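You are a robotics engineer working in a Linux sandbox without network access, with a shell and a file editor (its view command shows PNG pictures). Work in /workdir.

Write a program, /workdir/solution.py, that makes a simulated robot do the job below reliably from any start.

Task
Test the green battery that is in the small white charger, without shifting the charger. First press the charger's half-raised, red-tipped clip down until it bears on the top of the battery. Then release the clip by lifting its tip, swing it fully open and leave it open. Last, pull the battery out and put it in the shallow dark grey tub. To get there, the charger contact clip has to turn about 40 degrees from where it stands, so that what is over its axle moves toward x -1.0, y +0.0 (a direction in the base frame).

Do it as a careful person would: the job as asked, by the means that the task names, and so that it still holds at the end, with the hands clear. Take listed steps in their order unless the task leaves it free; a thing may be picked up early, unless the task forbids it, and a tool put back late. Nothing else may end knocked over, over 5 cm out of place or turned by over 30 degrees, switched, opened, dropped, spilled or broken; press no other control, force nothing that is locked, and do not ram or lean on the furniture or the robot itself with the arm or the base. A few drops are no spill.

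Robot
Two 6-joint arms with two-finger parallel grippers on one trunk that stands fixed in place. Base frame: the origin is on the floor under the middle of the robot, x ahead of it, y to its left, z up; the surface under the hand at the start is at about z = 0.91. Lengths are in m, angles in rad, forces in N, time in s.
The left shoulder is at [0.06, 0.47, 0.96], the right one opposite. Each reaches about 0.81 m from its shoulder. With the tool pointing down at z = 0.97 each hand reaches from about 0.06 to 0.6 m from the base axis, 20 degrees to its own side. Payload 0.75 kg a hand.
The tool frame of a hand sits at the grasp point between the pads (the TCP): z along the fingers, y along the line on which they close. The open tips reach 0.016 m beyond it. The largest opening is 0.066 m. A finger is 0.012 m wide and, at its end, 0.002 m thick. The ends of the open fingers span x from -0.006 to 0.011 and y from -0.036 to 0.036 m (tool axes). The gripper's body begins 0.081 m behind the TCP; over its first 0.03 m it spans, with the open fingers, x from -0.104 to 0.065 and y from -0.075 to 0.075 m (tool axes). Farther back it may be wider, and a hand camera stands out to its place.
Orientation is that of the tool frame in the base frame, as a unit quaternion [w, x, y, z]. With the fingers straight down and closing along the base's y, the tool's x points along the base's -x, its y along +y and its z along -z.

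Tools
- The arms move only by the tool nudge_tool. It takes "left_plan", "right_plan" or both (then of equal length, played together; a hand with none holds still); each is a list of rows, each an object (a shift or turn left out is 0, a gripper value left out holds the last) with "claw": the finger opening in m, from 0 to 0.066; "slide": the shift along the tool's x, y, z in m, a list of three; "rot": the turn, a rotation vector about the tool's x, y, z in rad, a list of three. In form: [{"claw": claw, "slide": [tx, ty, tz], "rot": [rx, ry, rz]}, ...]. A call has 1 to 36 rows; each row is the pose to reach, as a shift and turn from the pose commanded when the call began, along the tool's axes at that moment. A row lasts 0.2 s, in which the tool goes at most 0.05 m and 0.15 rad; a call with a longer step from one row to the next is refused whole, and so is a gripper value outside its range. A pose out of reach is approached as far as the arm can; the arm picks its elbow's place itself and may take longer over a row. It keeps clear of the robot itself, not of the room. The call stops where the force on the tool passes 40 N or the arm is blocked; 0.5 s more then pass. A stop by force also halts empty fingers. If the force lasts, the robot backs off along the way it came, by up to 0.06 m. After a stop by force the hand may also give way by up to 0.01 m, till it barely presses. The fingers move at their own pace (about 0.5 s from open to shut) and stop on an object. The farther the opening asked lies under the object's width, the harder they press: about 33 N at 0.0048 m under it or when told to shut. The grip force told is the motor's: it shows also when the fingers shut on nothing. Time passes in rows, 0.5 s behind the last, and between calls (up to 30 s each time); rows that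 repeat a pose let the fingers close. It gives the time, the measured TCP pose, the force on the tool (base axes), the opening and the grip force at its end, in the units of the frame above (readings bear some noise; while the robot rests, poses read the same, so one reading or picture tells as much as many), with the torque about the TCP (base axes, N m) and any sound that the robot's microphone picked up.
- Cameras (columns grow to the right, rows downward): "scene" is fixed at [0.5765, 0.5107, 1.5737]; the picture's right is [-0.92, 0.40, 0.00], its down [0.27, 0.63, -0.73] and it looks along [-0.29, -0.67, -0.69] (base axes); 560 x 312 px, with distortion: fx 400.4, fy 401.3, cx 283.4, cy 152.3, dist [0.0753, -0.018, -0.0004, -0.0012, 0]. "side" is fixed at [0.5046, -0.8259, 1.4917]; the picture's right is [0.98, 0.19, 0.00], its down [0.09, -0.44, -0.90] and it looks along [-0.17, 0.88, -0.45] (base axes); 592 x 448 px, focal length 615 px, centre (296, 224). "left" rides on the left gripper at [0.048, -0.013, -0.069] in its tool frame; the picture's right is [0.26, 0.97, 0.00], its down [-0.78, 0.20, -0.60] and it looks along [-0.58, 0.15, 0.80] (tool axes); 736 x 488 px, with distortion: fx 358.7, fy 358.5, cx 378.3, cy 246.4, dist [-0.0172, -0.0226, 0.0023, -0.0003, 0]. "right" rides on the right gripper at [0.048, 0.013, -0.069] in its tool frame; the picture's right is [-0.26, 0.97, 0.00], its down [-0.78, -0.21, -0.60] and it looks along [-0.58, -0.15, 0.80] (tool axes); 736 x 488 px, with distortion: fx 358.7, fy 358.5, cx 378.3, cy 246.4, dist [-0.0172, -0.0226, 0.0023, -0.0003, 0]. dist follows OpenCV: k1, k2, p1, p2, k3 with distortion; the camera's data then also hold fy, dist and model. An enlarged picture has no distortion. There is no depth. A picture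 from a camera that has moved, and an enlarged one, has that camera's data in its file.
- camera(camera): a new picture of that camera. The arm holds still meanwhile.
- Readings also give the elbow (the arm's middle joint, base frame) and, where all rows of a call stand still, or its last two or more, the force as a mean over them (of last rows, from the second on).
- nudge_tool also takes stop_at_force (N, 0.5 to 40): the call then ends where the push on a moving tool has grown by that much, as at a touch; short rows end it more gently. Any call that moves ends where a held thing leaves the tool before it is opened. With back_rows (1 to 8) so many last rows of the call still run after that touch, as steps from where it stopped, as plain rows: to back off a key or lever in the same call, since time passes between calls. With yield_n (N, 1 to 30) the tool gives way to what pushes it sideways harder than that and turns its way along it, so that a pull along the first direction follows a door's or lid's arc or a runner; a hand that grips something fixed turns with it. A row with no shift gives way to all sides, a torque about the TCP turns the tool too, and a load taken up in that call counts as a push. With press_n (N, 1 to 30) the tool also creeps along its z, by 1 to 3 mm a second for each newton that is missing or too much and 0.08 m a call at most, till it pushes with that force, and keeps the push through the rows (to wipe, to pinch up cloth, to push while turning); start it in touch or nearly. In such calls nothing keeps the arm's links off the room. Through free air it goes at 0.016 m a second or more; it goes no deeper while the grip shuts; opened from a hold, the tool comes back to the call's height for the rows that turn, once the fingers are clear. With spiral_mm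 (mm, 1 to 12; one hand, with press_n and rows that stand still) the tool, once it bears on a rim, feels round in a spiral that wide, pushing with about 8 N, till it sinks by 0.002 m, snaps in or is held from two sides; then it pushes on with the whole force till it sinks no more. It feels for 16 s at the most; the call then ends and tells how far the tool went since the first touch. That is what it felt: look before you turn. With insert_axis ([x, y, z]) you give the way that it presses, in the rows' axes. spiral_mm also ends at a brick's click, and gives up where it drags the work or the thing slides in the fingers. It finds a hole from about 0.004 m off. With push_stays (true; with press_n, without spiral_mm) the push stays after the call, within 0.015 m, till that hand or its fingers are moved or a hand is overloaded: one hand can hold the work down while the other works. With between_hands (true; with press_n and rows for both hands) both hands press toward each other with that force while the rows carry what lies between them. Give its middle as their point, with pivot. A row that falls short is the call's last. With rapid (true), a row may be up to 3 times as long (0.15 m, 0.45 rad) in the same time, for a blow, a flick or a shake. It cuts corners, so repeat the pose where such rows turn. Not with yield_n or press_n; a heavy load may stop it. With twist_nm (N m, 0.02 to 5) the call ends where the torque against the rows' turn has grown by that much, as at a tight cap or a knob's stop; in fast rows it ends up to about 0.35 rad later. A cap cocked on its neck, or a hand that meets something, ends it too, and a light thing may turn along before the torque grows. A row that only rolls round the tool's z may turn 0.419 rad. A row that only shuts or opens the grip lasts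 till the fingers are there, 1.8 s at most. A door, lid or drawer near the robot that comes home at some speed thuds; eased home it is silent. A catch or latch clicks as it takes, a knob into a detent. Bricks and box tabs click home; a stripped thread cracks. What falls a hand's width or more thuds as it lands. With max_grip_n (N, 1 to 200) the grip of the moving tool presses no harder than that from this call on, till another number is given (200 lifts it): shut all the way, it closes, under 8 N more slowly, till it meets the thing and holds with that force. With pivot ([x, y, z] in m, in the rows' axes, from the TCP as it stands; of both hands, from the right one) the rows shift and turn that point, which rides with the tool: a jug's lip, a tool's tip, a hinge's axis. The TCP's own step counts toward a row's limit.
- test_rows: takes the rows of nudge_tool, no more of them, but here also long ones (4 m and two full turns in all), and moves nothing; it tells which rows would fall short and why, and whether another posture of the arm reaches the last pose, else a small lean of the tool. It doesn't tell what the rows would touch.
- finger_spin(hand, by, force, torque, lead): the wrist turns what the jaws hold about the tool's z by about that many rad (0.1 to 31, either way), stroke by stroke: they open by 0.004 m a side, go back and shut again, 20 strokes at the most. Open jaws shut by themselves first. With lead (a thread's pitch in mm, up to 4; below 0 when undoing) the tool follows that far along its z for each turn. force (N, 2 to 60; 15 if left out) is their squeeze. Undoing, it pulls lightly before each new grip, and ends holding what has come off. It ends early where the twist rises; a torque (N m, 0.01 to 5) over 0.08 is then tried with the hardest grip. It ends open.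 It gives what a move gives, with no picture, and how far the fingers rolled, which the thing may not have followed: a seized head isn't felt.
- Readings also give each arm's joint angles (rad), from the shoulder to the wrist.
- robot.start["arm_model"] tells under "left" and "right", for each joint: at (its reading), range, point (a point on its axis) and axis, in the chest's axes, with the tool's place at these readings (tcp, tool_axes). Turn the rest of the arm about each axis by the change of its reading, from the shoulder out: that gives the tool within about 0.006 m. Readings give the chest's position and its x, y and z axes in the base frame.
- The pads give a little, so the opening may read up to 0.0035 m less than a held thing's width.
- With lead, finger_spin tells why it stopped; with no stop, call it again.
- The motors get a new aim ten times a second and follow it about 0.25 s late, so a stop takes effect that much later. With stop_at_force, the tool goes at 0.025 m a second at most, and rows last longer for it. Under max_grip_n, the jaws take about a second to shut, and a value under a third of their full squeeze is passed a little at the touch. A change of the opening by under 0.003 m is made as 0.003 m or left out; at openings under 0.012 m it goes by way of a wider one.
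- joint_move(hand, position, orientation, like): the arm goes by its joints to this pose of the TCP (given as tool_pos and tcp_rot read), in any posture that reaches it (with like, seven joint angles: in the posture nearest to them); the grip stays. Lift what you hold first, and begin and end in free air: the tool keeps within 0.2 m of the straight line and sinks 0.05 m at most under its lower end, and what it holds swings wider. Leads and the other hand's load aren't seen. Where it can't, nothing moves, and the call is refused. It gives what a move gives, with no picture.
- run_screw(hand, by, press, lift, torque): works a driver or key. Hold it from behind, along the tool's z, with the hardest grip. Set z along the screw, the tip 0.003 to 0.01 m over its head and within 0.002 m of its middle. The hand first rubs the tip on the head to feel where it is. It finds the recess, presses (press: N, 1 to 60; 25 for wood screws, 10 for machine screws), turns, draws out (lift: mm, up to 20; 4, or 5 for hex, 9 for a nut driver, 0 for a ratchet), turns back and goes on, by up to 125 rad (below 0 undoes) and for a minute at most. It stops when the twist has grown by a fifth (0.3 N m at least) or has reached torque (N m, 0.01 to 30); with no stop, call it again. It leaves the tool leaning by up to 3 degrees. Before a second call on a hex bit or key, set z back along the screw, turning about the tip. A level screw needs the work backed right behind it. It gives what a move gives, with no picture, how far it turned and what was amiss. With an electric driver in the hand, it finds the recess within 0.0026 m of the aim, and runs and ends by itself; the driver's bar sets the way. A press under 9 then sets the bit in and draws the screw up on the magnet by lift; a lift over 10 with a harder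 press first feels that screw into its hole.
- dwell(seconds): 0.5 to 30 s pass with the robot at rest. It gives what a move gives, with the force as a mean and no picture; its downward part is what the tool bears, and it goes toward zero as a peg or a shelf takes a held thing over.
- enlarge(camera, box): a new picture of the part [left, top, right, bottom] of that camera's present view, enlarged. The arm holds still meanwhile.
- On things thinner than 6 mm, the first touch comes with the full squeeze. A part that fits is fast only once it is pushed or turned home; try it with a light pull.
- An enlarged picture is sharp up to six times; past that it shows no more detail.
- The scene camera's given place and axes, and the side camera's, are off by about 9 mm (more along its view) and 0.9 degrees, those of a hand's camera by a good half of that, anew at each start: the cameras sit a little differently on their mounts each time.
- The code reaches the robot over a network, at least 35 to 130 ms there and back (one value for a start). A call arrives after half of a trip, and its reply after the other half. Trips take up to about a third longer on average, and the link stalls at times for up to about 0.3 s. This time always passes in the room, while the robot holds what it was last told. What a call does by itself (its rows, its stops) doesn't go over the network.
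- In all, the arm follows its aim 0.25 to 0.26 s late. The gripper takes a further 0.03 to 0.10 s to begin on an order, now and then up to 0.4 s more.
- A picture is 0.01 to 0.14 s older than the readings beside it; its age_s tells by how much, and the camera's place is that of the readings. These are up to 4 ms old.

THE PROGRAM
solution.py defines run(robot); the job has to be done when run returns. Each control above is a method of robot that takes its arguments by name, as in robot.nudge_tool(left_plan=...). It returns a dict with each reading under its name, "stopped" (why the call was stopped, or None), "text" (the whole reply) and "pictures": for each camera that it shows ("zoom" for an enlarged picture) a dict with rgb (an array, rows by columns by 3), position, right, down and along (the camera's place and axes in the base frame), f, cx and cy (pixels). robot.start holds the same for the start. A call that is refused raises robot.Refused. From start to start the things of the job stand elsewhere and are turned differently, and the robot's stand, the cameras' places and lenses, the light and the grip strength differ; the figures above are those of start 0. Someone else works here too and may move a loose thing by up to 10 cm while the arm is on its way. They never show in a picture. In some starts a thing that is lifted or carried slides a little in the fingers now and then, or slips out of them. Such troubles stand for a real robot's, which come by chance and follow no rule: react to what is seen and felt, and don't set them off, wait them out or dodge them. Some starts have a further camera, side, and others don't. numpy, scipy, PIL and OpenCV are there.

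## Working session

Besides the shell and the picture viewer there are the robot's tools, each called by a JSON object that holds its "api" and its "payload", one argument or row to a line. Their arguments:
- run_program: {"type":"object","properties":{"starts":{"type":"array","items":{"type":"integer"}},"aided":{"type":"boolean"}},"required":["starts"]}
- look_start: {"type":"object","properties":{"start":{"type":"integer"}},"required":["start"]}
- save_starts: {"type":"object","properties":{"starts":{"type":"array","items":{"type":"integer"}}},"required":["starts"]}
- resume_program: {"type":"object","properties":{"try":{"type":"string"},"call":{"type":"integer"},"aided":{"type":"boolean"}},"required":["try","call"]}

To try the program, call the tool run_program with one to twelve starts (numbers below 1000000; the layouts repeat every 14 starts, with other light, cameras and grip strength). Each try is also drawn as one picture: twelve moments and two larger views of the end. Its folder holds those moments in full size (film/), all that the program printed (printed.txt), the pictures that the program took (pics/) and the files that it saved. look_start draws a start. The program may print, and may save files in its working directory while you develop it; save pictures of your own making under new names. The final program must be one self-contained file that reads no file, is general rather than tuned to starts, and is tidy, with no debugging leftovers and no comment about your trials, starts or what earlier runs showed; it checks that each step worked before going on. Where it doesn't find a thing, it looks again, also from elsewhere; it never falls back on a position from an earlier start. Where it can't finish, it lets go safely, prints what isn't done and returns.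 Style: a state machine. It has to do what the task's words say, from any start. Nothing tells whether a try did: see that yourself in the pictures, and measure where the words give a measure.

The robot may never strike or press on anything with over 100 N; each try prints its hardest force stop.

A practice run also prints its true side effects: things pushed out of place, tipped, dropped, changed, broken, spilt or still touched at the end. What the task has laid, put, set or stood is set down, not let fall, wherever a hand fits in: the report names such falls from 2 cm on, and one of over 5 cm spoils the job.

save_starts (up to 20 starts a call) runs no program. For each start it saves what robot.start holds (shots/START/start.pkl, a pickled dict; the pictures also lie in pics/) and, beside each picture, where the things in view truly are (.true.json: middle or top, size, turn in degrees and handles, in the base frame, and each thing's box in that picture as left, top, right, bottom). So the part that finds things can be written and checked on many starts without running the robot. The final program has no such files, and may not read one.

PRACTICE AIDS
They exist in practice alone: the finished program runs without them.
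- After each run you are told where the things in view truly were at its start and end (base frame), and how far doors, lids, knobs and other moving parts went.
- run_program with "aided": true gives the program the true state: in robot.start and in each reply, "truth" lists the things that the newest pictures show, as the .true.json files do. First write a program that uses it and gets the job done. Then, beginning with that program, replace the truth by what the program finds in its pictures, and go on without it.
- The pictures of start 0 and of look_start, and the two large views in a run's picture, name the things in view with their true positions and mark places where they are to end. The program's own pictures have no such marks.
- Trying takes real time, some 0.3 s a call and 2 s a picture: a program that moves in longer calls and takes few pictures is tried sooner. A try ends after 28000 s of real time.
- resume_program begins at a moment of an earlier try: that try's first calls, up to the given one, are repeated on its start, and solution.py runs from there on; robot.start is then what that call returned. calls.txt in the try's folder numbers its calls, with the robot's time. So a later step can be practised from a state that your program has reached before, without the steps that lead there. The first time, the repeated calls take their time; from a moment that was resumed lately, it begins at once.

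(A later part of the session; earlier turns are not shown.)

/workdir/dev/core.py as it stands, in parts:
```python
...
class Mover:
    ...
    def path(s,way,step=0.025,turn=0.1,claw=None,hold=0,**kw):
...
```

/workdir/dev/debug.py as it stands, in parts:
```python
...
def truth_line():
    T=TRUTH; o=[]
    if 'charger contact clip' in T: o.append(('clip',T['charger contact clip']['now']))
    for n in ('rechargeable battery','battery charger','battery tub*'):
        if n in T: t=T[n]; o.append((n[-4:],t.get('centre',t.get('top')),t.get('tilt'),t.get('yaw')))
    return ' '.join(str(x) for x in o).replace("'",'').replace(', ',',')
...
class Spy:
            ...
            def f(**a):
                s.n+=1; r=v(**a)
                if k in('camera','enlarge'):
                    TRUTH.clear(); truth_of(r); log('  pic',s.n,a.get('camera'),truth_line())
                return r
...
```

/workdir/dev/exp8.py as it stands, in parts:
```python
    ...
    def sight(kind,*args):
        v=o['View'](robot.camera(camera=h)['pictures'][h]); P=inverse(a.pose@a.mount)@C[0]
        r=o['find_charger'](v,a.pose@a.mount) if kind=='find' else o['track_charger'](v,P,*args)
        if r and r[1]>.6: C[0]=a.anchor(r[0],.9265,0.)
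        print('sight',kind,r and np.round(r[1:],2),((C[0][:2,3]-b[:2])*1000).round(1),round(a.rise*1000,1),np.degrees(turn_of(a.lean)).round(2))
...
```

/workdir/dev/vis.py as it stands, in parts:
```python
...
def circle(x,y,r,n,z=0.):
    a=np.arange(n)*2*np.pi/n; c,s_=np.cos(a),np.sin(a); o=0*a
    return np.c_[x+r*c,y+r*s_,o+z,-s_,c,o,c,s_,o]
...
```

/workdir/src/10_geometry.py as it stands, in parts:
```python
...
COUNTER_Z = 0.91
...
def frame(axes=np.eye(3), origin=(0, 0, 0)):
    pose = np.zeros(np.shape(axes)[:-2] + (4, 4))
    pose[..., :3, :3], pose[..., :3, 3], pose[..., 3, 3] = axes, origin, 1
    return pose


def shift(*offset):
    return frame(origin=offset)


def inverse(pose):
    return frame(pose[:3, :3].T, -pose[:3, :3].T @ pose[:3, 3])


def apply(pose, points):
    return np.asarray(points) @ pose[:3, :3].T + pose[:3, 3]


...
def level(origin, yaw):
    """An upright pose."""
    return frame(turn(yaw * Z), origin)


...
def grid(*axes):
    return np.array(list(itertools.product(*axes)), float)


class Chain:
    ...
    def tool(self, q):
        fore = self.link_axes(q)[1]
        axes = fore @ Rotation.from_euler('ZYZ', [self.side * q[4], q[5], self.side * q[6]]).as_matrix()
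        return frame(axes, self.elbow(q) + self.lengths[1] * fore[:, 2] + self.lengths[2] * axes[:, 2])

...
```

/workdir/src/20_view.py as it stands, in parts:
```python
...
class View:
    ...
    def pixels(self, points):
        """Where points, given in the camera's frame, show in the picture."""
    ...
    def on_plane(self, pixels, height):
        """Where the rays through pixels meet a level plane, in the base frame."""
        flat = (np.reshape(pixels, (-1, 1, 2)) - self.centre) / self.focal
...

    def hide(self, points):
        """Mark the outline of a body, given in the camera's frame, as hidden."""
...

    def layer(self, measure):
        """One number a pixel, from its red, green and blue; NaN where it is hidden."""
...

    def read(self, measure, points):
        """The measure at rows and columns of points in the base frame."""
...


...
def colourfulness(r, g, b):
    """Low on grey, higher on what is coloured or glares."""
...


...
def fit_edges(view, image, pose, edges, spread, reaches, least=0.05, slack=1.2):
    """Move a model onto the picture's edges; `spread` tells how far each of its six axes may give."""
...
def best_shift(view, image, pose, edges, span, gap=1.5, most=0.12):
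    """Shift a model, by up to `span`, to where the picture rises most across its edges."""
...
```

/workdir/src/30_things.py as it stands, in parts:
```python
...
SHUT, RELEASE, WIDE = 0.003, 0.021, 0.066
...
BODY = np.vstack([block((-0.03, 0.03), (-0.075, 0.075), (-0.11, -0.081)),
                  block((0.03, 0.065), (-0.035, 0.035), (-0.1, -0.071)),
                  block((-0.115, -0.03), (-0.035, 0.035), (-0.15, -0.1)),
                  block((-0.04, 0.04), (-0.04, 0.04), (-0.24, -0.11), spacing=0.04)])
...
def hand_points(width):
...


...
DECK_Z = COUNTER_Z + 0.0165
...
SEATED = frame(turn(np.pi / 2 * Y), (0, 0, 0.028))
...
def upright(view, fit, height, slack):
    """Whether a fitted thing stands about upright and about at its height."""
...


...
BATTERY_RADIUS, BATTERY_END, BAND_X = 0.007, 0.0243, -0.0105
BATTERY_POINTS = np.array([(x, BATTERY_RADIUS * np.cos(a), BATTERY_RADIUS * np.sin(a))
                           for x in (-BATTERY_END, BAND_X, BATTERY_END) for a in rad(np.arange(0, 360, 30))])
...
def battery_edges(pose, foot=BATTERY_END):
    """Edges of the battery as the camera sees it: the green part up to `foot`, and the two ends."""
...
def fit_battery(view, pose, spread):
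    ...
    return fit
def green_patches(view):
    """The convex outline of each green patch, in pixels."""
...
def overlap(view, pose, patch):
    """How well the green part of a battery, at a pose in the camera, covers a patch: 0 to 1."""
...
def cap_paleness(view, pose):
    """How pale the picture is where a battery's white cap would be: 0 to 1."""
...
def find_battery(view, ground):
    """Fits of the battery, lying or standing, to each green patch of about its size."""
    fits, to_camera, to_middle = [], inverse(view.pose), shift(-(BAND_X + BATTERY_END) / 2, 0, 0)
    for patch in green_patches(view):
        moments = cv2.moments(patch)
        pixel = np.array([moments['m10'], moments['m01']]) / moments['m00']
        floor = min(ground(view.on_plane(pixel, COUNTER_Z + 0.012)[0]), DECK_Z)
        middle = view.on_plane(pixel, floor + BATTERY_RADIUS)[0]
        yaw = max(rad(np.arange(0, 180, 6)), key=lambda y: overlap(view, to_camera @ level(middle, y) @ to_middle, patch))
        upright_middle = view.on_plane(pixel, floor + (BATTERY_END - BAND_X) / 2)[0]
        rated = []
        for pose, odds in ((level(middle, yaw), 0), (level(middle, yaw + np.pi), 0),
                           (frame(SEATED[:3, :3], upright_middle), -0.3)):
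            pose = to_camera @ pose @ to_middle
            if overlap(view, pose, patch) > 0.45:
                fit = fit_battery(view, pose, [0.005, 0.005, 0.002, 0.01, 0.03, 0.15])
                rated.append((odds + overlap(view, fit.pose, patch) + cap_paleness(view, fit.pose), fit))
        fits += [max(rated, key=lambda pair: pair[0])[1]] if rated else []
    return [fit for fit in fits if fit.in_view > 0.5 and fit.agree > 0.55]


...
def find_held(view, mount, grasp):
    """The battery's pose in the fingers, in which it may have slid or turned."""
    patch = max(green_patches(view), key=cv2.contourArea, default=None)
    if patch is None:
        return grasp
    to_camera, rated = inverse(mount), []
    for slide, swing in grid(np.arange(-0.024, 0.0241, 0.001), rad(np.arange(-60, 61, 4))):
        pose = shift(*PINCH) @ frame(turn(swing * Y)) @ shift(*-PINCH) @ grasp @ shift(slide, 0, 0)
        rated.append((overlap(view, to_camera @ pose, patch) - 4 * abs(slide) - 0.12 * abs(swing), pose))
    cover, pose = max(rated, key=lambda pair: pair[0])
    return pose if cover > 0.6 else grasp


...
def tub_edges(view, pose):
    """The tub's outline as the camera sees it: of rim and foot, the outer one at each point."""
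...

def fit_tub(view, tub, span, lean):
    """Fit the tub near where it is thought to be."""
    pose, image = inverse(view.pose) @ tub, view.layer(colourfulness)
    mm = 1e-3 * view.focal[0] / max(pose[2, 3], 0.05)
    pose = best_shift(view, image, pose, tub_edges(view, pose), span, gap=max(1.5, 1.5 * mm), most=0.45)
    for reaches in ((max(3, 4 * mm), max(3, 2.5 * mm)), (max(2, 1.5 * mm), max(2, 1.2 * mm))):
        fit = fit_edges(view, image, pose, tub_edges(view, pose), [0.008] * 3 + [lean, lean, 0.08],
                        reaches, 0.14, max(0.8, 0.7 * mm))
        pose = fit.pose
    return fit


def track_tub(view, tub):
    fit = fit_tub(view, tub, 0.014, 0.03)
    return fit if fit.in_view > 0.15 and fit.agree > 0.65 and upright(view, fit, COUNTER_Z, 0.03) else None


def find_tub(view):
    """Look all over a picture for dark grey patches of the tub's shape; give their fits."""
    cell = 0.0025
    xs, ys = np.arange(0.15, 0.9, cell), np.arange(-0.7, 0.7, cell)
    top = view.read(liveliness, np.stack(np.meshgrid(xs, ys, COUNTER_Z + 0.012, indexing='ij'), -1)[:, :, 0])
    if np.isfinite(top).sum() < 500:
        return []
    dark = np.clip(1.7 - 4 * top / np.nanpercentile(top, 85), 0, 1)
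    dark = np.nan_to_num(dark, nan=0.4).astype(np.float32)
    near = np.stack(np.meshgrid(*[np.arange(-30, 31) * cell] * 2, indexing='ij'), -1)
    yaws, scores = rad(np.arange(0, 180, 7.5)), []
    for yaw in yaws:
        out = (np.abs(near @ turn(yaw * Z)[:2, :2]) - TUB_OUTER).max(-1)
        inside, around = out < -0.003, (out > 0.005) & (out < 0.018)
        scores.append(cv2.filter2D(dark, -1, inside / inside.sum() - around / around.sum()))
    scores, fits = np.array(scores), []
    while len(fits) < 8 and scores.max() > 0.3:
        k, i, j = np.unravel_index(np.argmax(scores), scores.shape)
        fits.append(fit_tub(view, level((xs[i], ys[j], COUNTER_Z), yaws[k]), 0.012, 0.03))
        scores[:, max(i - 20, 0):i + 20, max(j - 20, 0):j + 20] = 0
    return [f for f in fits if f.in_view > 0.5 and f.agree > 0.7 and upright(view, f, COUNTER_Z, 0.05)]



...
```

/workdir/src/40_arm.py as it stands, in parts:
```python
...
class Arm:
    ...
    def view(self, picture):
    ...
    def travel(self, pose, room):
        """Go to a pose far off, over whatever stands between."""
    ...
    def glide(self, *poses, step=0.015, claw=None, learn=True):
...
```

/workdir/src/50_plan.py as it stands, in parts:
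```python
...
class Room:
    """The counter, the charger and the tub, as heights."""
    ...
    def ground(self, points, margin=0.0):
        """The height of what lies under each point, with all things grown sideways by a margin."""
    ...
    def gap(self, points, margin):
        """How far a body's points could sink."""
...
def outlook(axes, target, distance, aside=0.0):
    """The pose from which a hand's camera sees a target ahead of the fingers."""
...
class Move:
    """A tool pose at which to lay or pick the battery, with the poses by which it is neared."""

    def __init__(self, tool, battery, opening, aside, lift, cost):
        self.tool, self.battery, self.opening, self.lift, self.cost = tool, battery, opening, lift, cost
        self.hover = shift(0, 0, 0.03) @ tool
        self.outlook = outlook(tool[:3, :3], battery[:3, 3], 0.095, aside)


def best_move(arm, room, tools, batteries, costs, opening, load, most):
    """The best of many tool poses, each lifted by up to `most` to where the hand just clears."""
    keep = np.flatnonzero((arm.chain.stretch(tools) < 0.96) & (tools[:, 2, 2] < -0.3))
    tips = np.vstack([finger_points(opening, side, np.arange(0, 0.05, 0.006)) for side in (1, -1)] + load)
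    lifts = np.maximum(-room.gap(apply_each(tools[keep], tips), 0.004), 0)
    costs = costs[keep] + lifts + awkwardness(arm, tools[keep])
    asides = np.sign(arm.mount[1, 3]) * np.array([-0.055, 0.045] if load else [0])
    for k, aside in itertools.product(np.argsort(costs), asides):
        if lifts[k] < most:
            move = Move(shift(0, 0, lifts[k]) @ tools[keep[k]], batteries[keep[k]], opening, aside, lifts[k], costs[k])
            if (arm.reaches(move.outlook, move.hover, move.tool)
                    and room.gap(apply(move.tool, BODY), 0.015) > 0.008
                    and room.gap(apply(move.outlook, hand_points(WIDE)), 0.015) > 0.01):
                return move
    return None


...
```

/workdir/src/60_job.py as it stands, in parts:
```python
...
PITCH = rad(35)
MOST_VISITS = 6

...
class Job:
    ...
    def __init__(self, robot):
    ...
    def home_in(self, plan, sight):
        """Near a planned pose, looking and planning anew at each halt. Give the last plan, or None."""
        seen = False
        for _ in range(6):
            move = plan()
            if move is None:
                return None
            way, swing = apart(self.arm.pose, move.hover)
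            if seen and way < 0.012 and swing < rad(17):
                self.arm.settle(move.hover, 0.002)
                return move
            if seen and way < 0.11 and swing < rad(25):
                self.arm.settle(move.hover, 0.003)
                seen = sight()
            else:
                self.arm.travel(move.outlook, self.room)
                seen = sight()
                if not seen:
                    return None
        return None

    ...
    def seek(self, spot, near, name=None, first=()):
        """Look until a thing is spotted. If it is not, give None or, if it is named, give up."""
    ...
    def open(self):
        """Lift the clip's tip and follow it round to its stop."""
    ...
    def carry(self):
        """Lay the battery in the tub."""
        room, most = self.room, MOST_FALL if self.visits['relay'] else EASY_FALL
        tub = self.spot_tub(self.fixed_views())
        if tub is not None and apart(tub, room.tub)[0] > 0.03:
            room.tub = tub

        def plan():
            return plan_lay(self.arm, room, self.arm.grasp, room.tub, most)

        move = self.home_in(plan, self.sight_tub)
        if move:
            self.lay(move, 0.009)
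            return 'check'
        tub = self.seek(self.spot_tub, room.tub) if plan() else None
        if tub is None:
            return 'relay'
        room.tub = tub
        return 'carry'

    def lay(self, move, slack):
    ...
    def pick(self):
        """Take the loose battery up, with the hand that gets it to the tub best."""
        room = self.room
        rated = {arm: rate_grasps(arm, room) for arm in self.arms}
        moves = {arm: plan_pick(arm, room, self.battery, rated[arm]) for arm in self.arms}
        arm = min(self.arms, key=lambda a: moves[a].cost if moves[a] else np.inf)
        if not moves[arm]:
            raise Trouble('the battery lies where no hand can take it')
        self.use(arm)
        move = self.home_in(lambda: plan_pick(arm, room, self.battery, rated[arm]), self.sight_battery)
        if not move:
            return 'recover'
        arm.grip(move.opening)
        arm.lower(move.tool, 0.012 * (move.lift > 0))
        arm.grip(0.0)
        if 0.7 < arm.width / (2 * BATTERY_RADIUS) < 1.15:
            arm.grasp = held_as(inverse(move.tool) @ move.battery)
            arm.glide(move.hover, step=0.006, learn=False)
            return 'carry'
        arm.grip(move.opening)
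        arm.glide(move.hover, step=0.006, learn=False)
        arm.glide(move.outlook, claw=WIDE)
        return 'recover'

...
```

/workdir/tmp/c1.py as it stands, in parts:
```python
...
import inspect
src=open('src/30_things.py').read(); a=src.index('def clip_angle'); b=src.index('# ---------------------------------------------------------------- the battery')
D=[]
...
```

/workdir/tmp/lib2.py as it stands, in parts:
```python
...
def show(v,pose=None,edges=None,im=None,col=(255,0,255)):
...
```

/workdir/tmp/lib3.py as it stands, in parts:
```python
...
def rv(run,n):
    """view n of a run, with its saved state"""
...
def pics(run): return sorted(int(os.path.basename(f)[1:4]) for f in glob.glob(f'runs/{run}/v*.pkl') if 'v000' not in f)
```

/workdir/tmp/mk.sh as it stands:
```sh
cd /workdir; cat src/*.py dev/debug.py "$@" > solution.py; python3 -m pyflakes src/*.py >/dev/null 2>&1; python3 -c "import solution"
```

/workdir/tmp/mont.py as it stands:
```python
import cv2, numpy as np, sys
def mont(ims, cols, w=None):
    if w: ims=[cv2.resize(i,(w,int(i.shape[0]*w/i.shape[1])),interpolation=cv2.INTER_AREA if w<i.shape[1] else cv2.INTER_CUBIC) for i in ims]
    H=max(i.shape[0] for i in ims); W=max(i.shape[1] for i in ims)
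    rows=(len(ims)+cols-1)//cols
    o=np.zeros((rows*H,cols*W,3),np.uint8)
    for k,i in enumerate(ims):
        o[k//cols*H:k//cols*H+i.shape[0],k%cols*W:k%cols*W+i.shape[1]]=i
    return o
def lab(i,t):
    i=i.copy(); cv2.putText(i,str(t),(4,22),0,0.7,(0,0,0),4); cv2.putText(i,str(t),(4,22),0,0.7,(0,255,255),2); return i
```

View /workdir/tmp/a.png

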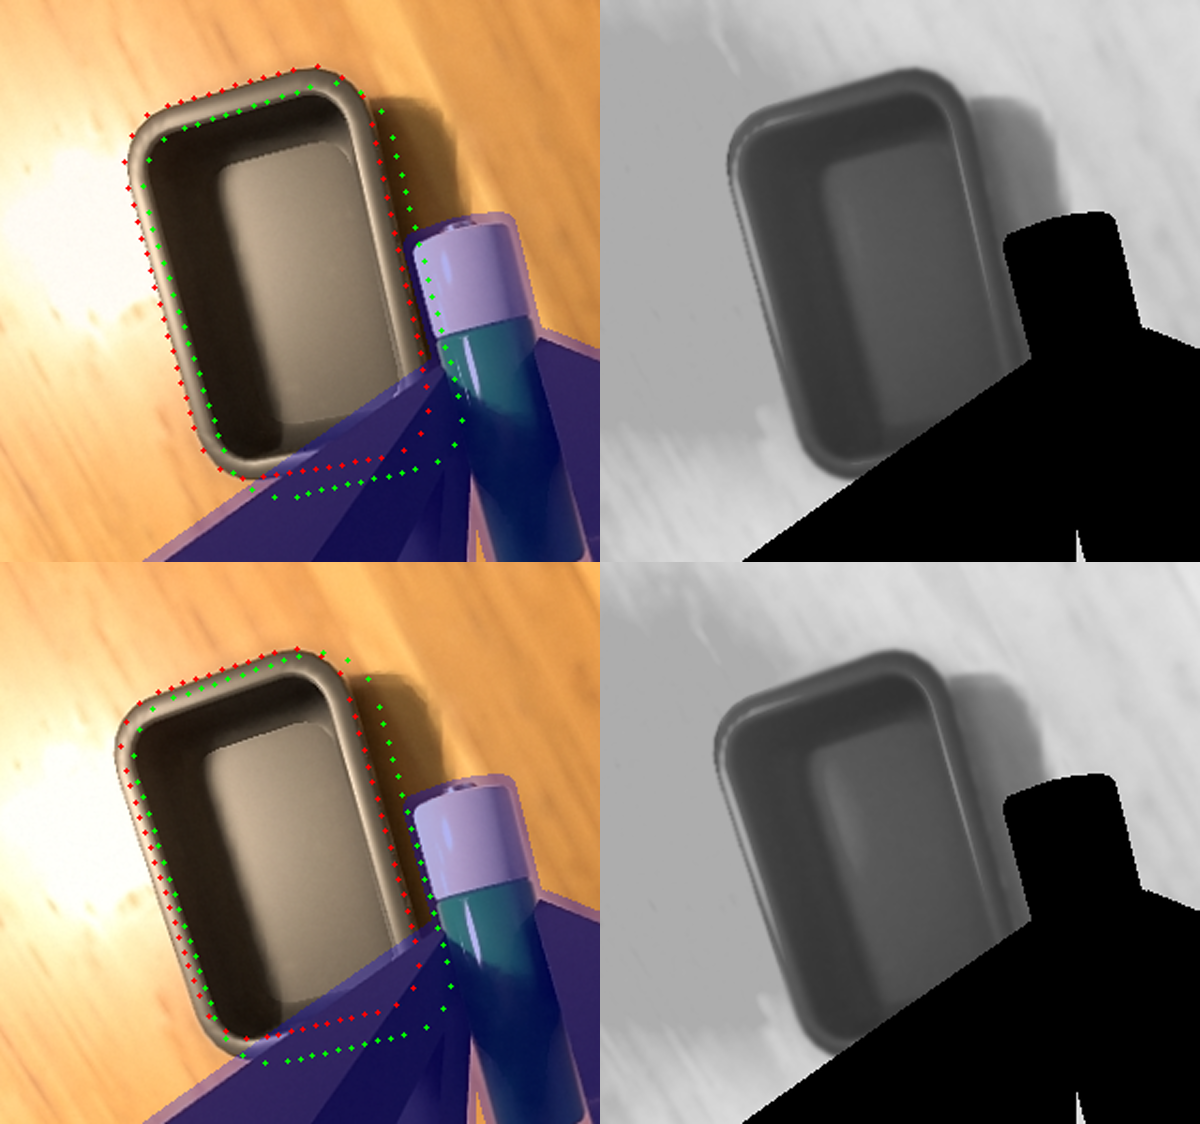

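```bash
cd /workdir; python3 - <<'E'
p='src/30_things.py'; s=open(p).read()
a=s.index('def fit_tub'); b=s.index('def find_tub')
s=s[:a]+'''def fit_tub(view, tub, span, lean):
    """Fit the tub near where it is thought to be."""
    pose = inverse(view.pose) @ tub
    mm = 1e-3 * view.focal[0] / max(pose[2, 3], 0.05)
    gleam = np.ones((1 + 2 * int(1.3 * mm),) * 2, np.uint8)
    image = view.layer(lambda *rgb: cv2.morphologyEx(colourfulness(*rgb), cv2.MORPH_OPEN, gleam))
    pose = best_shift(view, image, pose, tub_edges(view, pose), span, gap=max(1.5, 1.5 * mm), most=0.45)
    for reaches in ((max(3, 4 * mm), max(3, 2.5 * mm)), (max(2, 1.5 * mm), max(2, 1.2 * mm))):
        fit = fit_edges(view, image, pose, tub_edges(view, pose), [0.008] * 3 + [lean, lean, 0.08],
                        reaches, 0.14, max(0.8, 0.7 * mm))
        pose = fit.pose
    return fit


def track_tub(view, tub):
    fit = fit_tub(view, tub, 0.014, 0.03)
    return fit if fit.in_view > 0.15 and fit.agree > 0.65 and upright(view, fit, COUNTER_Z, 0.03) else None


'''+s[b:]
open(p,'w').write(s)
E
cat > tmp/r1.py <<'E'
import sys; sys.path.insert(0,'tmp')
from lib3 import *
from multiprocessing import Pool
cv2.setNumThreads(1)
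def job(a):
    run,n=a
    v,S=rv(run,n); T=S['truth'].get('battery tub*')
    if T is None or S['tub'] is None: return None
    tub=level((*T['top'][:2],COUNTER_Z),rad(T['yaw']))
    if norm(v.pose[:3,3]-tub[:3,3])>.36: return None
    px=v.pixels(apply(inverse(v.pose),tub[:3,3][None]))[0]
    if not(120<px[0]<620 and 20<px[1]<330): return None
    if S['grasp'] is not None: v.hide(apply(inverse(S['mount'])@S['grasp'],BATTERY_POINTS))
    o=[]
    for span in (.014,.03):
        t=time.time(); f=fit_tub(v,S['tub'],span,.03); P=v.pose@f.pose
        o.append((round(f.in_view,2),round(f.agree,2),(1e3*(P[:3,3]-tub[:3,3])).round(0),round(time.time()-t,1)))
    return run,n,o
if __name__=='__main__':
    runs=sorted(os.path.basename(r) for r in glob.glob('runs/01[3-9]_*')+glob.glob('runs/02*'))
    A=[(r,n) for r in runs for n in pics(r)]
    R=[r for r in Pool(2).map(job,A) if r]
    pickle.dump(R,open('tmp/r1.pkl','wb'))
    print(len(R), [float(np.mean([r[2][k][1]>.75 for r in R]).round(3)) for k in range(2)],[float(np.mean([r[2][k][1] for r in R]).round(3)) for k in range(2)])
    for run,n,o in R:
        if min(x[1] for x in o)<.8 or max(norm(x[2]-o[0][2]) for x in o)>5: print(run,n,*[f'{x[0]}/{x[1]}{x[2].astype(int)}'.replace('  ',' ') for x in o])
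E
python3 tmp/r1.py | grep -v 013_start0
```

```text
87 [0.828, 0.954] [0.89, 0.956]
013_start1 33 0.69/0.68[12 14 23] 0.75/0.98[-2 7 0]
014_start3 76 0.41/1.0[-3 2 0] 0.41/0.88[ 2 16 0]
014_start5 32 0.52/0.97[0 6 7] 0.66/0.69[ 8 -12 -6]
015_start12 36 0.58/0.65[ 3 17 13] 0.67/0.7[-2 0 4]
015_start13 19 0.67/0.72[ 2 -13 -12] 0.61/0.95[-11 16  2]
015_start21 37 0.56/0.81[ -3 -7 -10] 0.8/0.78[-11 -6 -18]
015_start21 49 0.33/0.95[-7 6 0] 0.33/0.95[-4 0 0]
015_start8 37 0.53/0.5[ 12  3 -20] 0.48/1.0[ 4 12 -8]
015_start8 39 0.42/1.0[ -5  9 -15] 0.44/1.0[ -2  6 -24]
015_start9 85 0.75/0.77[ 5 5 -1] 0.75/0.77[ 5 5 -1]
015_start9 91 0.73/0.81[ 5 5 -1] 0.75/0.65[ 4  9 -10]
015_start9 97 0.75/0.77[5 5 0] 0.75/0.77[5 5 0]
```

```bash
cd /workdir; cat > tmp/t9.py <<'E'
import sys; sys.path.insert(0,'tmp')
from lib3 import *
ims=[]
for a in sys.argv[1:]:
    run,n=a.split(':'); v,S=rv(run,int(n))
    if S['grasp'] is not None: v.hide(apply(inverse(S['mount'])@S['grasp'],BATTERY_POINTS))
    im=show(v)
    for P,c in ((inverse(v.pose)@S['tub'],(0,255,0)),(fit_tub(v,S['tub'],.014,.03).pose,(0,0,255)),(fit_tub(v,S['tub'],.03,.03).pose,(255,255,0))):
        show(v,P,tub_edges(v,P),im,c)
    ims.append(lab(im[:330,150:600].copy(),a))
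cv2.imwrite('tmp/a.png',mont(ims,3,520))
E
python3 tmp/t9.py 015_start12:36 015_start21:37 014_start5:32 014_start3:76 015_start9:85 015_start21:49
```

```text
(no output)
```

View /workdir/tmp/a.png

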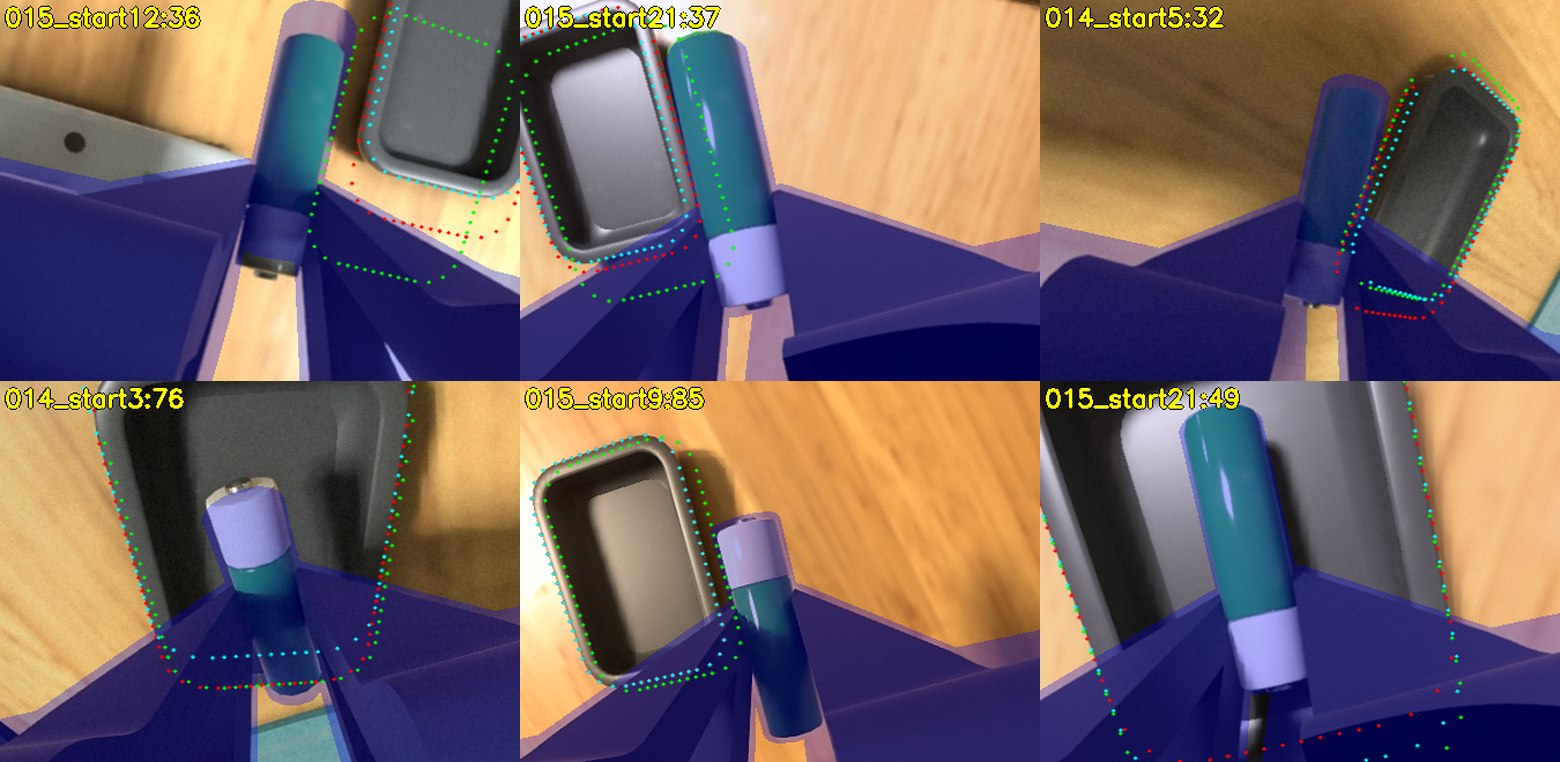

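```bash
cd /workdir; cp -r src old/src_c; python3 - <<'E'
def sub(p,a,b):
    s=open(p).read(); assert s.count(a)==1,(p,a); open(p,'w').write(s.replace(a,b))
p='src/30_things.py'
sub(p,'''    fit = fit_tub(view, tub, 0.014, 0.03)
    return fit if fit.in_view > 0.15 and fit.agree > 0.65 and upright(view, fit, COUNTER_Z, 0.03) else None
''','''    """The tub's fit, from a narrow search or, if that agrees badly, from a wide one; or None."""
    best = None
    for span in (0.014, 0.03):
        fit = fit_tub(view, tub, span, 0.03)
        if fit.in_view > 0.15 and fit.agree > (best.agree if best else 0.65) and upright(view, fit, COUNTER_Z, 0.03):
            best = fit
        if best and best.agree > 0.9:
            break
    return best
''')
sub(p,'''    patch = max(green_patches(view), key=cv2.contourArea, default=None)
    if patch is None:
        return grasp
    to_camera, rated = inverse(mount), []
''','''    to_camera, rated = inverse(mount), []
    patch = max(green_patches(view), key=lambda p: overlap(view, to_camera @ grasp, p), default=None)
    if patch is None:
        return grasp
''')
p='src/50_plan.py'
sub(p,'''    def __init__(self, tool, battery, opening, aside, lift, cost):
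        self.tool, self.battery, self.opening, self.lift, self.cost = tool, battery, opening, lift, cost
        self.hover = shift(0, 0, 0.03) @ tool
        self.outlook = outlook(tool[:3, :3], battery[:3, 3], 0.095, aside)
''','''    def __init__(self, tool, battery, opening, lift, cost):
        self.tool, self.battery, self.opening, self.lift, self.cost = tool, battery, opening, lift, cost
        self.hover = shift(0, 0, 0.03) @ tool
        self.outlooks = []
''')
sub(p,'''    asides = np.sign(arm.mount[1, 3]) * np.array([-0.055, 0.045] if load else [0])
    for k, aside in itertools.product(np.argsort(costs), asides):
        if lifts[k] < most:
            move = Move(shift(0, 0, lifts[k]) @ tools[keep[k]], batteries[keep[k]], opening, aside, lifts[k], costs[k])
            if (arm.reaches(move.outlook, move.hover, move.tool)
                    and room.gap(apply(move.tool, BODY), 0.015) > 0.008
                    and room.gap(apply(move.outlook, hand_points(WIDE)), 0.015) > 0.01):
                return move
    return None
''','''    asides = np.sign(arm.mount[1, 3]) * np.array([-0.055, 0.045] if load else [0, -0.03, 0.03])
    for k in np.argsort(costs):
        move = Move(shift(0, 0, lifts[k]) @ tools[keep[k]], batteries[keep[k]], opening, lifts[k], costs[k])
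        if move.lift < most and arm.reaches(move.hover, move.tool) and room.gap(apply(move.tool, BODY), 0.015) > 0.008:
            poses = [outlook(move.tool[:3, :3], move.battery[:3, 3], *way) for way in grid((0.095, 0.13), asides)]
            move.outlooks = [pose for pose in poses
                             if arm.reaches(pose) and room.gap(apply(pose, hand_points(WIDE)), 0.015) > 0.01]
            if move.outlooks:
                return move
    return None
''')
p='src/60_job.py'
sub(p,'''        seen = False
        for _ in range(6):
            move = plan()
            if move is None:
                return None
''','''        seen, near_misses, far_misses = False, 0, 0
        for _ in range(10):
            move = plan()
            if move is None or far_misses >= min(len(move.outlooks), 2):
                return None
''')
sub(p,'''                seen = sight()
            else:
                self.arm.travel(move.outlook, self.room)
                seen = sight()
                if not seen:
                    return None
''','''                seen = sight() or near_misses > 0
                near_misses += not seen
            else:
                self.arm.travel(move.outlooks[far_misses], self.room)
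                seen = sight()
                far_misses += not seen
''')
sub(p,"arm.glide(move.outlook, claw=WIDE)","arm.glide(move.outlooks[0], claw=WIDE)")
sub(p,'''        tub = self.seek(self.spot_tub, room.tub) if plan() else None
        if tub is None:
            return 'relay'
        room.tub = tub
        return 'carry'
''','''        tub = self.seek(self.spot_tub, room.tub) if plan() else None
        if tub is not None:
            room.tub = tub
        return 'carry' if tub is not None and self.visits['carry'] % 3 else 'relay'
''')
sub(p,"MOST_VISITS = 6","MOST_VISITS = 8")
E
grep -h "find_battery" runs/01[3-5]_*/log.txt | sed -E 's/array//g; s/  */ /g' | cut -c1-120 | sort -t, -k2 | head -30
```

```text
 find_battery [] 0.0s
 find_battery [((1.0, 0.57), ([ 0.408, -0.189, 0.926]), 0.03)] 0.0s
 find_battery [((1.0, 0.57), ([ 0.464, -0.006, 0.929]), -0.02)] 0.0s
 find_battery [((1.0, 0.57), ([ 0.513, -0.192, 0.927]), -0.0)] 0.0s
 find_battery [((1.0, 0.6), ([0.397, 0.02 , 0.926]), -0.02)] 0.0s
 find_battery [((1.0, 0.63), ([ 0.511, -0.107, 0.926]), 0.02)] 0.0s
 find_battery [((1.0, 0.75), ([ 0.405, -0.035, 0.927]), -0.03)] 0.0s
 find_battery [((1.0, 0.77), ([0.352, 0.069, 0.928]), -0.04)] 0.0s
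 find_battery [((1.0, 0.8), ([ 0.534, -0.038, 0.931]), -0.07)] 0.0s
 find_battery [((0.83, 0.8), ([ 0.61 , -0.068, 0.933]), 0.03)] 0.0s
 find_battery [((1.0, 0.82), ([ 0.367, -0.227, 0.924]), -0.01)] 0.0s
 find_battery [((1.0, 0.82), ([ 0.446, -0.03 , 0.92 ]), 0.01)] 0.0s
 find_battery [((1.0, 0.83), ([ 0.365, -0.226, 0.928]), -0.04)] 0.0s
 find_battery [((1.0, 0.85), ([ 0.441, -0.028, 0.917]), 0.06)] 0.0s
 find_battery [((1.0, 0.86), ([ 0.388, -0.091, 0.917]), 0.03)] 0.0s
 find_battery [((1.0, 0.86), ([ 0.402, -0.09 , 0.928]), -0.0)] 0.0s
 find_battery [((1.0, 0.86), ([ 0.423, -0.177, 0.935]), -0.07)] 0.0s
 find_battery [((1.0, 0.86), ([0.497, 0.043, 0.932]), -0.07)] 0.1s
 find_battery [((0.98, 0.88), ([ 0.403, -0.09 , 0.93 ]), -0.06)] 0.0s
 find_battery [((1.0, 0.88), ([ 0.409, -0.026, 0.92 ]), 0.07)] 0.0s
 find_battery [((1.0, 0.89), ([ 0.388, -0.095, 0.915]), 0.01)] 0.0s
 find_battery [((1.0, 0.89), ([ 0.442, -0.028, 0.914]), -0.01)] 0.0s
 find_battery [((0.95, 0.9), ([ 0.438, -0.025, 0.908]), -0.08)] 0.0s
 find_battery [((1.0, 0.91), ([ 0.376, -0.113, 0.911]), 0.06)] 0.0s
 find_battery [((1.0, 0.94), ([ 0.375, -0.058, 0.915]), 0.03)] 0.0s
 find_battery [((0.88, 0.95), ([ 0.378, -0.107, 0.923]), -0.13)] 0.0s
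 find_battery [((1.0, 0.97), ([ 0.38 , -0.06 , 0.913]), 0.07)] 0.0s
 find_battery [((1.0, 0.97), ([ 0.386, -0.09 , 0.91 ]), 0.06)] 0.0s
 find_battery [((1.0, 0.97), ([ 0.412, -0.026, 0.911]), 0.07)] 0.0s
 find_battery [((1.0, 0.97), ([ 0.445, -0.025, 0.918]), -0.0)] 0.0s
```

```bash
cd /workdir; cat > tmp/r2.py <<'E'
import sys; sys.path.insert(0,'tmp')
from lib3 import *
import lib2
from multiprocessing import Pool
cv2.setNumThreads(1)
def cands(view,ground):
    fits, to_camera, to_middle = [], inverse(view.pose), shift(-(BAND_X + BATTERY_END) / 2, 0, 0)
    for patch in green_patches(view):
        moments = cv2.moments(patch)
        pixel = np.array([moments['m10'], moments['m01']]) / moments['m00']
        floor = min(ground(view.on_plane(pixel, COUNTER_Z + 0.012)[0]), DECK_Z)
        middle = view.on_plane(pixel, floor + BATTERY_RADIUS)[0]
        yaw = max(rad(np.arange(0, 180, 6)), key=lambda y: overlap(view, to_camera @ level(middle, y) @ to_middle, patch))
        upright_middle = view.on_plane(pixel, floor + (BATTERY_END - BAND_X) / 2)[0]
        rated = []
        for pose, odds in ((level(middle, yaw), 0), (level(middle, yaw + np.pi), 0),(frame(SEATED[:3, :3], upright_middle), -0.3)):
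            pose = to_camera @ pose @ to_middle
            if overlap(view, pose, patch) > 0.45:
                fit = fit_battery(view, pose, [0.005, 0.005, 0.002, 0.01, 0.03, 0.15])
                fit.o,fit.c=overlap(view, fit.pose, patch),cap_paleness(view, fit.pose)
                rated.append((odds + fit.o+fit.c, fit))
        fits += [max(rated, key=lambda pair: pair[0])[1]] if rated else []
    return fits
def job(a):
    run,n=a
    v,S=rv(run,n); T=S['truth'].get('rechargeable battery')
    if S['grasp'] is not None: v.hide(apply(inverse(S['mount'])@S['grasp'],BATTERY_POINTS))
    room=Room(); room.tub=S['tub']; room.charger=S['charger']; o=[]
    for f in cands(v,room.ground):
        P=v.pose@f.pose; d=norm(P[:3,3]-T['centre']) if T else 9
        if T and T['centre'][2]>.94 and d<.08: continue
        o.append((d<.03,run,n,round(f.in_view,2),round(f.agree,2),round(f.o,2),round(float(f.c),2)))
    return o
if __name__=='__main__':
    runs=sorted(os.path.basename(r) for r in glob.glob('runs/01[3-9]_*')+glob.glob('runs/02*'))
    A=[(r,n) for r in runs for n in pics(r)]
    R=sum(Pool(2).map(job,A),[])
    for t in (True,False):
        M=np.array([r[3:] for r in R if r[0]==t]); print(t,len(M)); print(np.percentile(M,[0,5,25,50,75,95,100],axis=0))
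    print([r[1:] for r in R if not r[0] and (r[4]>.5 or r[5]>.7)][:30])
    print([r[1:] for r in R if r[0] and (r[4]<.6 or r[5]<.7)][:30])
E
python3 tmp/r2.py 2>&1 | sed 's/np.float64//g'
```

```text
True 38
[[0.85   0.57   0.75   0.6   ]
 [0.877  0.5785 0.811  0.644 ]
 [1.     0.805  0.88   0.7425]
 [1.     0.87   0.895  0.805 ]
 [1.     0.94   0.91   0.83  ]
 [1.     0.983  0.943  0.85  ]
 [1.     1.     0.97   0.85  ]]
False 67
[[0.    0.    0.46  0.48 ]
 [0.44  0.218 0.483 0.583]
 [1.    0.43  0.54  0.65 ]
 [1.    0.55  0.58  0.72 ]
 [1.    0.57  0.6   0.775]
 [1.    0.577 0.694 0.827]
 [1.    0.88  0.85  0.85 ]]
[('013_start0', 5, (1.0), (0.57), 0.58, 0.79), ('013_start0', 7, (1.0), (0.57), 0.56, 0.75), ('013_start0', 13, (1.0), (0.57), 0.56, 0.61), ('013_start0', 59, (1.0), (0.52), 0.71, 0.48), ('013_start0', 80, (0.2), (0.62), 0.54, 0.65), ('013_start1', 5, (1.0), (0.57), 0.59, 0.78), ('014_start0', 5, (1.0), (0.57), 0.58, 0.76), ('014_start0', 7, (1.0), (0.54), 0.55, 0.75), ('014_start0', 15, (1.0), (0.57), 0.55, 0.58), ('014_start2', 9, (1.0), (0.88), 0.85, 0.72), ('014_start2', 14, (1.0), (0.57), 0.58, 0.84), ('014_start2', 16, (1.0), (0.57), 0.57, 0.77), ('014_start3', 7, (1.0), (0.57), 0.57, 0.77), ('014_start5', 15, (1.0), (0.55), 0.54, 0.6), ('014_start5', 21, (1.0), (0.55), 0.63, 0.77), ('014_start6', 5, (1.0), (0.57), 0.56, 0.81), ('014_start7', 7, (1.0), (0.57), 0.58, 0.78), ('014_start7', 9, (1.0), (0.57), 0.58, 0.77), ('014_start7', 15, (1.0), (0.57), 0.57, 0.63), ('015_start10', 5, (1.0), (0.57), 0.62, 0.75), ('015_start12', 9, (1.0), (0.55), 0.56, 0.8), ('015_start12', 15, (1.0), (0.57), 0.57, 0.68), ('015_start12', 21, (1.0), (0.54), 0.63, 0.82), ('015_start13', 5, (1.0), (0.55), 0.61, 0.72), ('015_start13', 7, (1.0), (0.57), 0.61, 0.71), ('015_start13',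 13, (1.0), (0.57), 0.61, 0.59), ('015_start15', 7, (1.0), (0.57), 0.6, 0.75), ('015_start15', 9, (1.0), (0.57), 0.59, 0.74), ('015_start15', 15, (1.0), (0.57), 0.59, 0.63), ('015_start19', 21, (1.0), (0.62), 0.62, 0.78)]
[('014_start2', 94, (1.0), (0.58), 0.88, 0.79), ('015_start4', 92, (1.0), (0.57), 0.92, 0.83), ('015_start8', 61, (1.0), (0.57), 0.88, 0.67)]
```

```bash
cd /workdir; cat > tmp/t10.py <<'E'
import sys; sys.path.insert(0,'tmp')
from r2 import *
ims=[]
for a in sys.argv[1:]:
    run,n=a.split(':'); v,S=rv(run,int(n)); room=Room(); room.tub=S['tub']; room.charger=S['charger']
    for f in cands(v,room.ground):
        c=v.pixels(f.pose[:3,3][None])[0].astype(int); x0,y0=max(c[0]-70,0),max(c[1]-70,0)
        im=cv2.resize(show(v)[y0:y0+140,x0:x0+140],None,fx=3,fy=3,interpolation=cv2.INTER_CUBIC)
        for u in v.pixels(apply(f.pose,np.vstack(battery_edges(f.pose))[:,:3])): cv2.circle(im,tuple(((u-(x0,y0)+.5)*3).astype(int).tolist()),1,(255,0,255),-1)
        ims.append(lab(im,f'{a} {f.agree:.2f} {f.o:.2f}')); print(a,(v.pose@f.pose)[:3,3],S['truth'].get('rechargeable battery',{}).get('centre'))
cv2.imwrite('tmp/a.png',mont(ims,3,420))
E
python3 tmp/t10.py 015_start8:61 015_start4:92 014_start2:9 013_start0:5 013_start0:59 015_start19:21
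```

```text
015_start8:61 [ 0.4643 -0.0057  0.9291] [0.462, -0.016, 0.921]
015_start4:92 [ 0.5128 -0.1912  0.9278] [0.514, -0.191, 0.921]
014_start2:9 [0.5804 0.1777 0.9186] [0.538, 0.11, 0.955]
013_start0:5 [0.6829 0.1397 0.9354] [0.538, 0.16, 0.955]
013_start0:59 [ 0.4208 -0.022   0.921 ] [0.382, 0.03, 0.917]
015_start19:21 [0.6218 0.0683 0.9361] [0.538, 0.11, 0.955]
```

View /workdir/tmp/a.png

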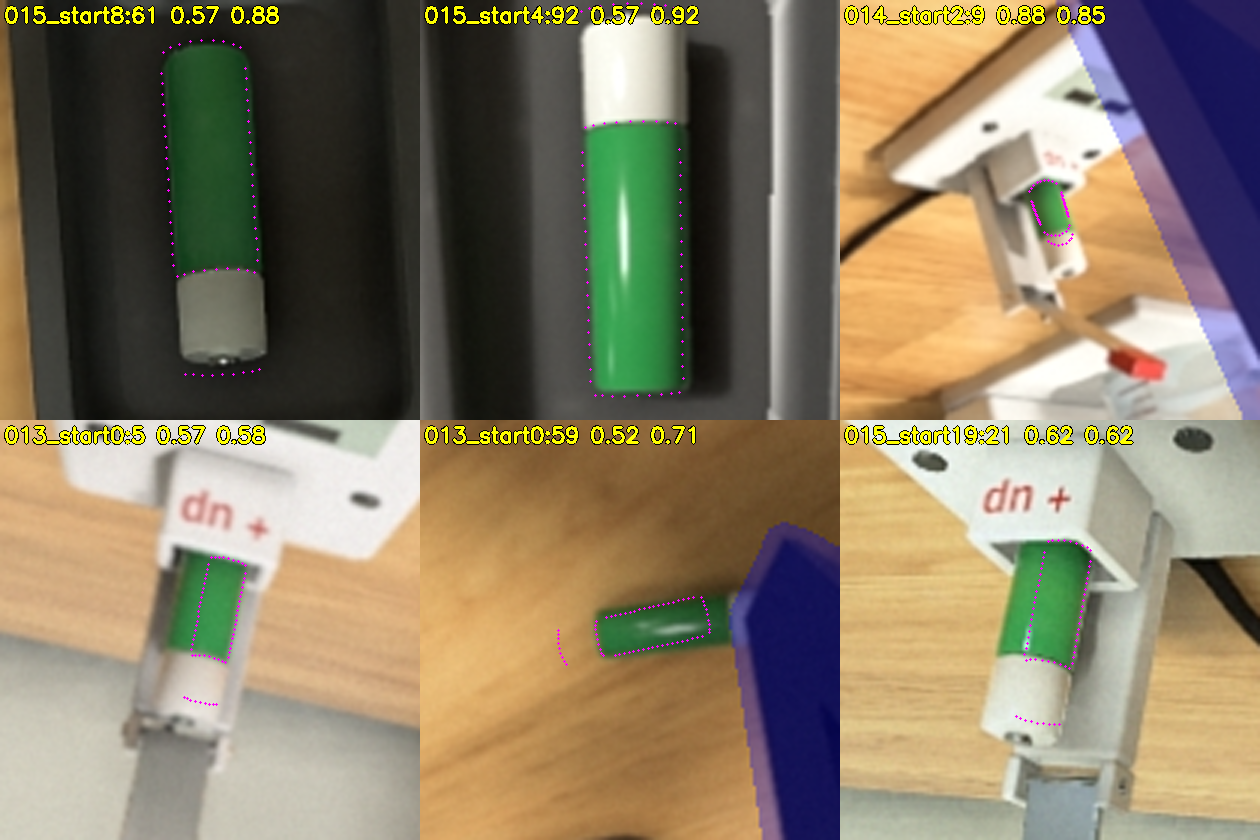

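```bash
cd /workdir; python3 - <<'E'
def sub(p,a,b):
    s=open(p).read(); assert s.count(a)==1,(p,a); open(p,'w').write(s.replace(a,b))
p='src/30_things.py'
sub(p,'''                rated.append((odds + overlap(view, fit.pose, patch) + cap_paleness(view, fit.pose), fit))
''','''                cover = overlap(view, fit.pose, patch)
                fit.agree = max(fit.agree, cover)
                rated.append((odds + cover + cap_paleness(view, fit.pose), fit))
''')
sub(p,"fit.in_view > 0.5 and fit.agree > 0.55]","fit.in_view > 0.5 and fit.agree > 0.65]")
E
sh tmp/mk.sh; python3 -c "import solution"
```

```text
(no output)
```

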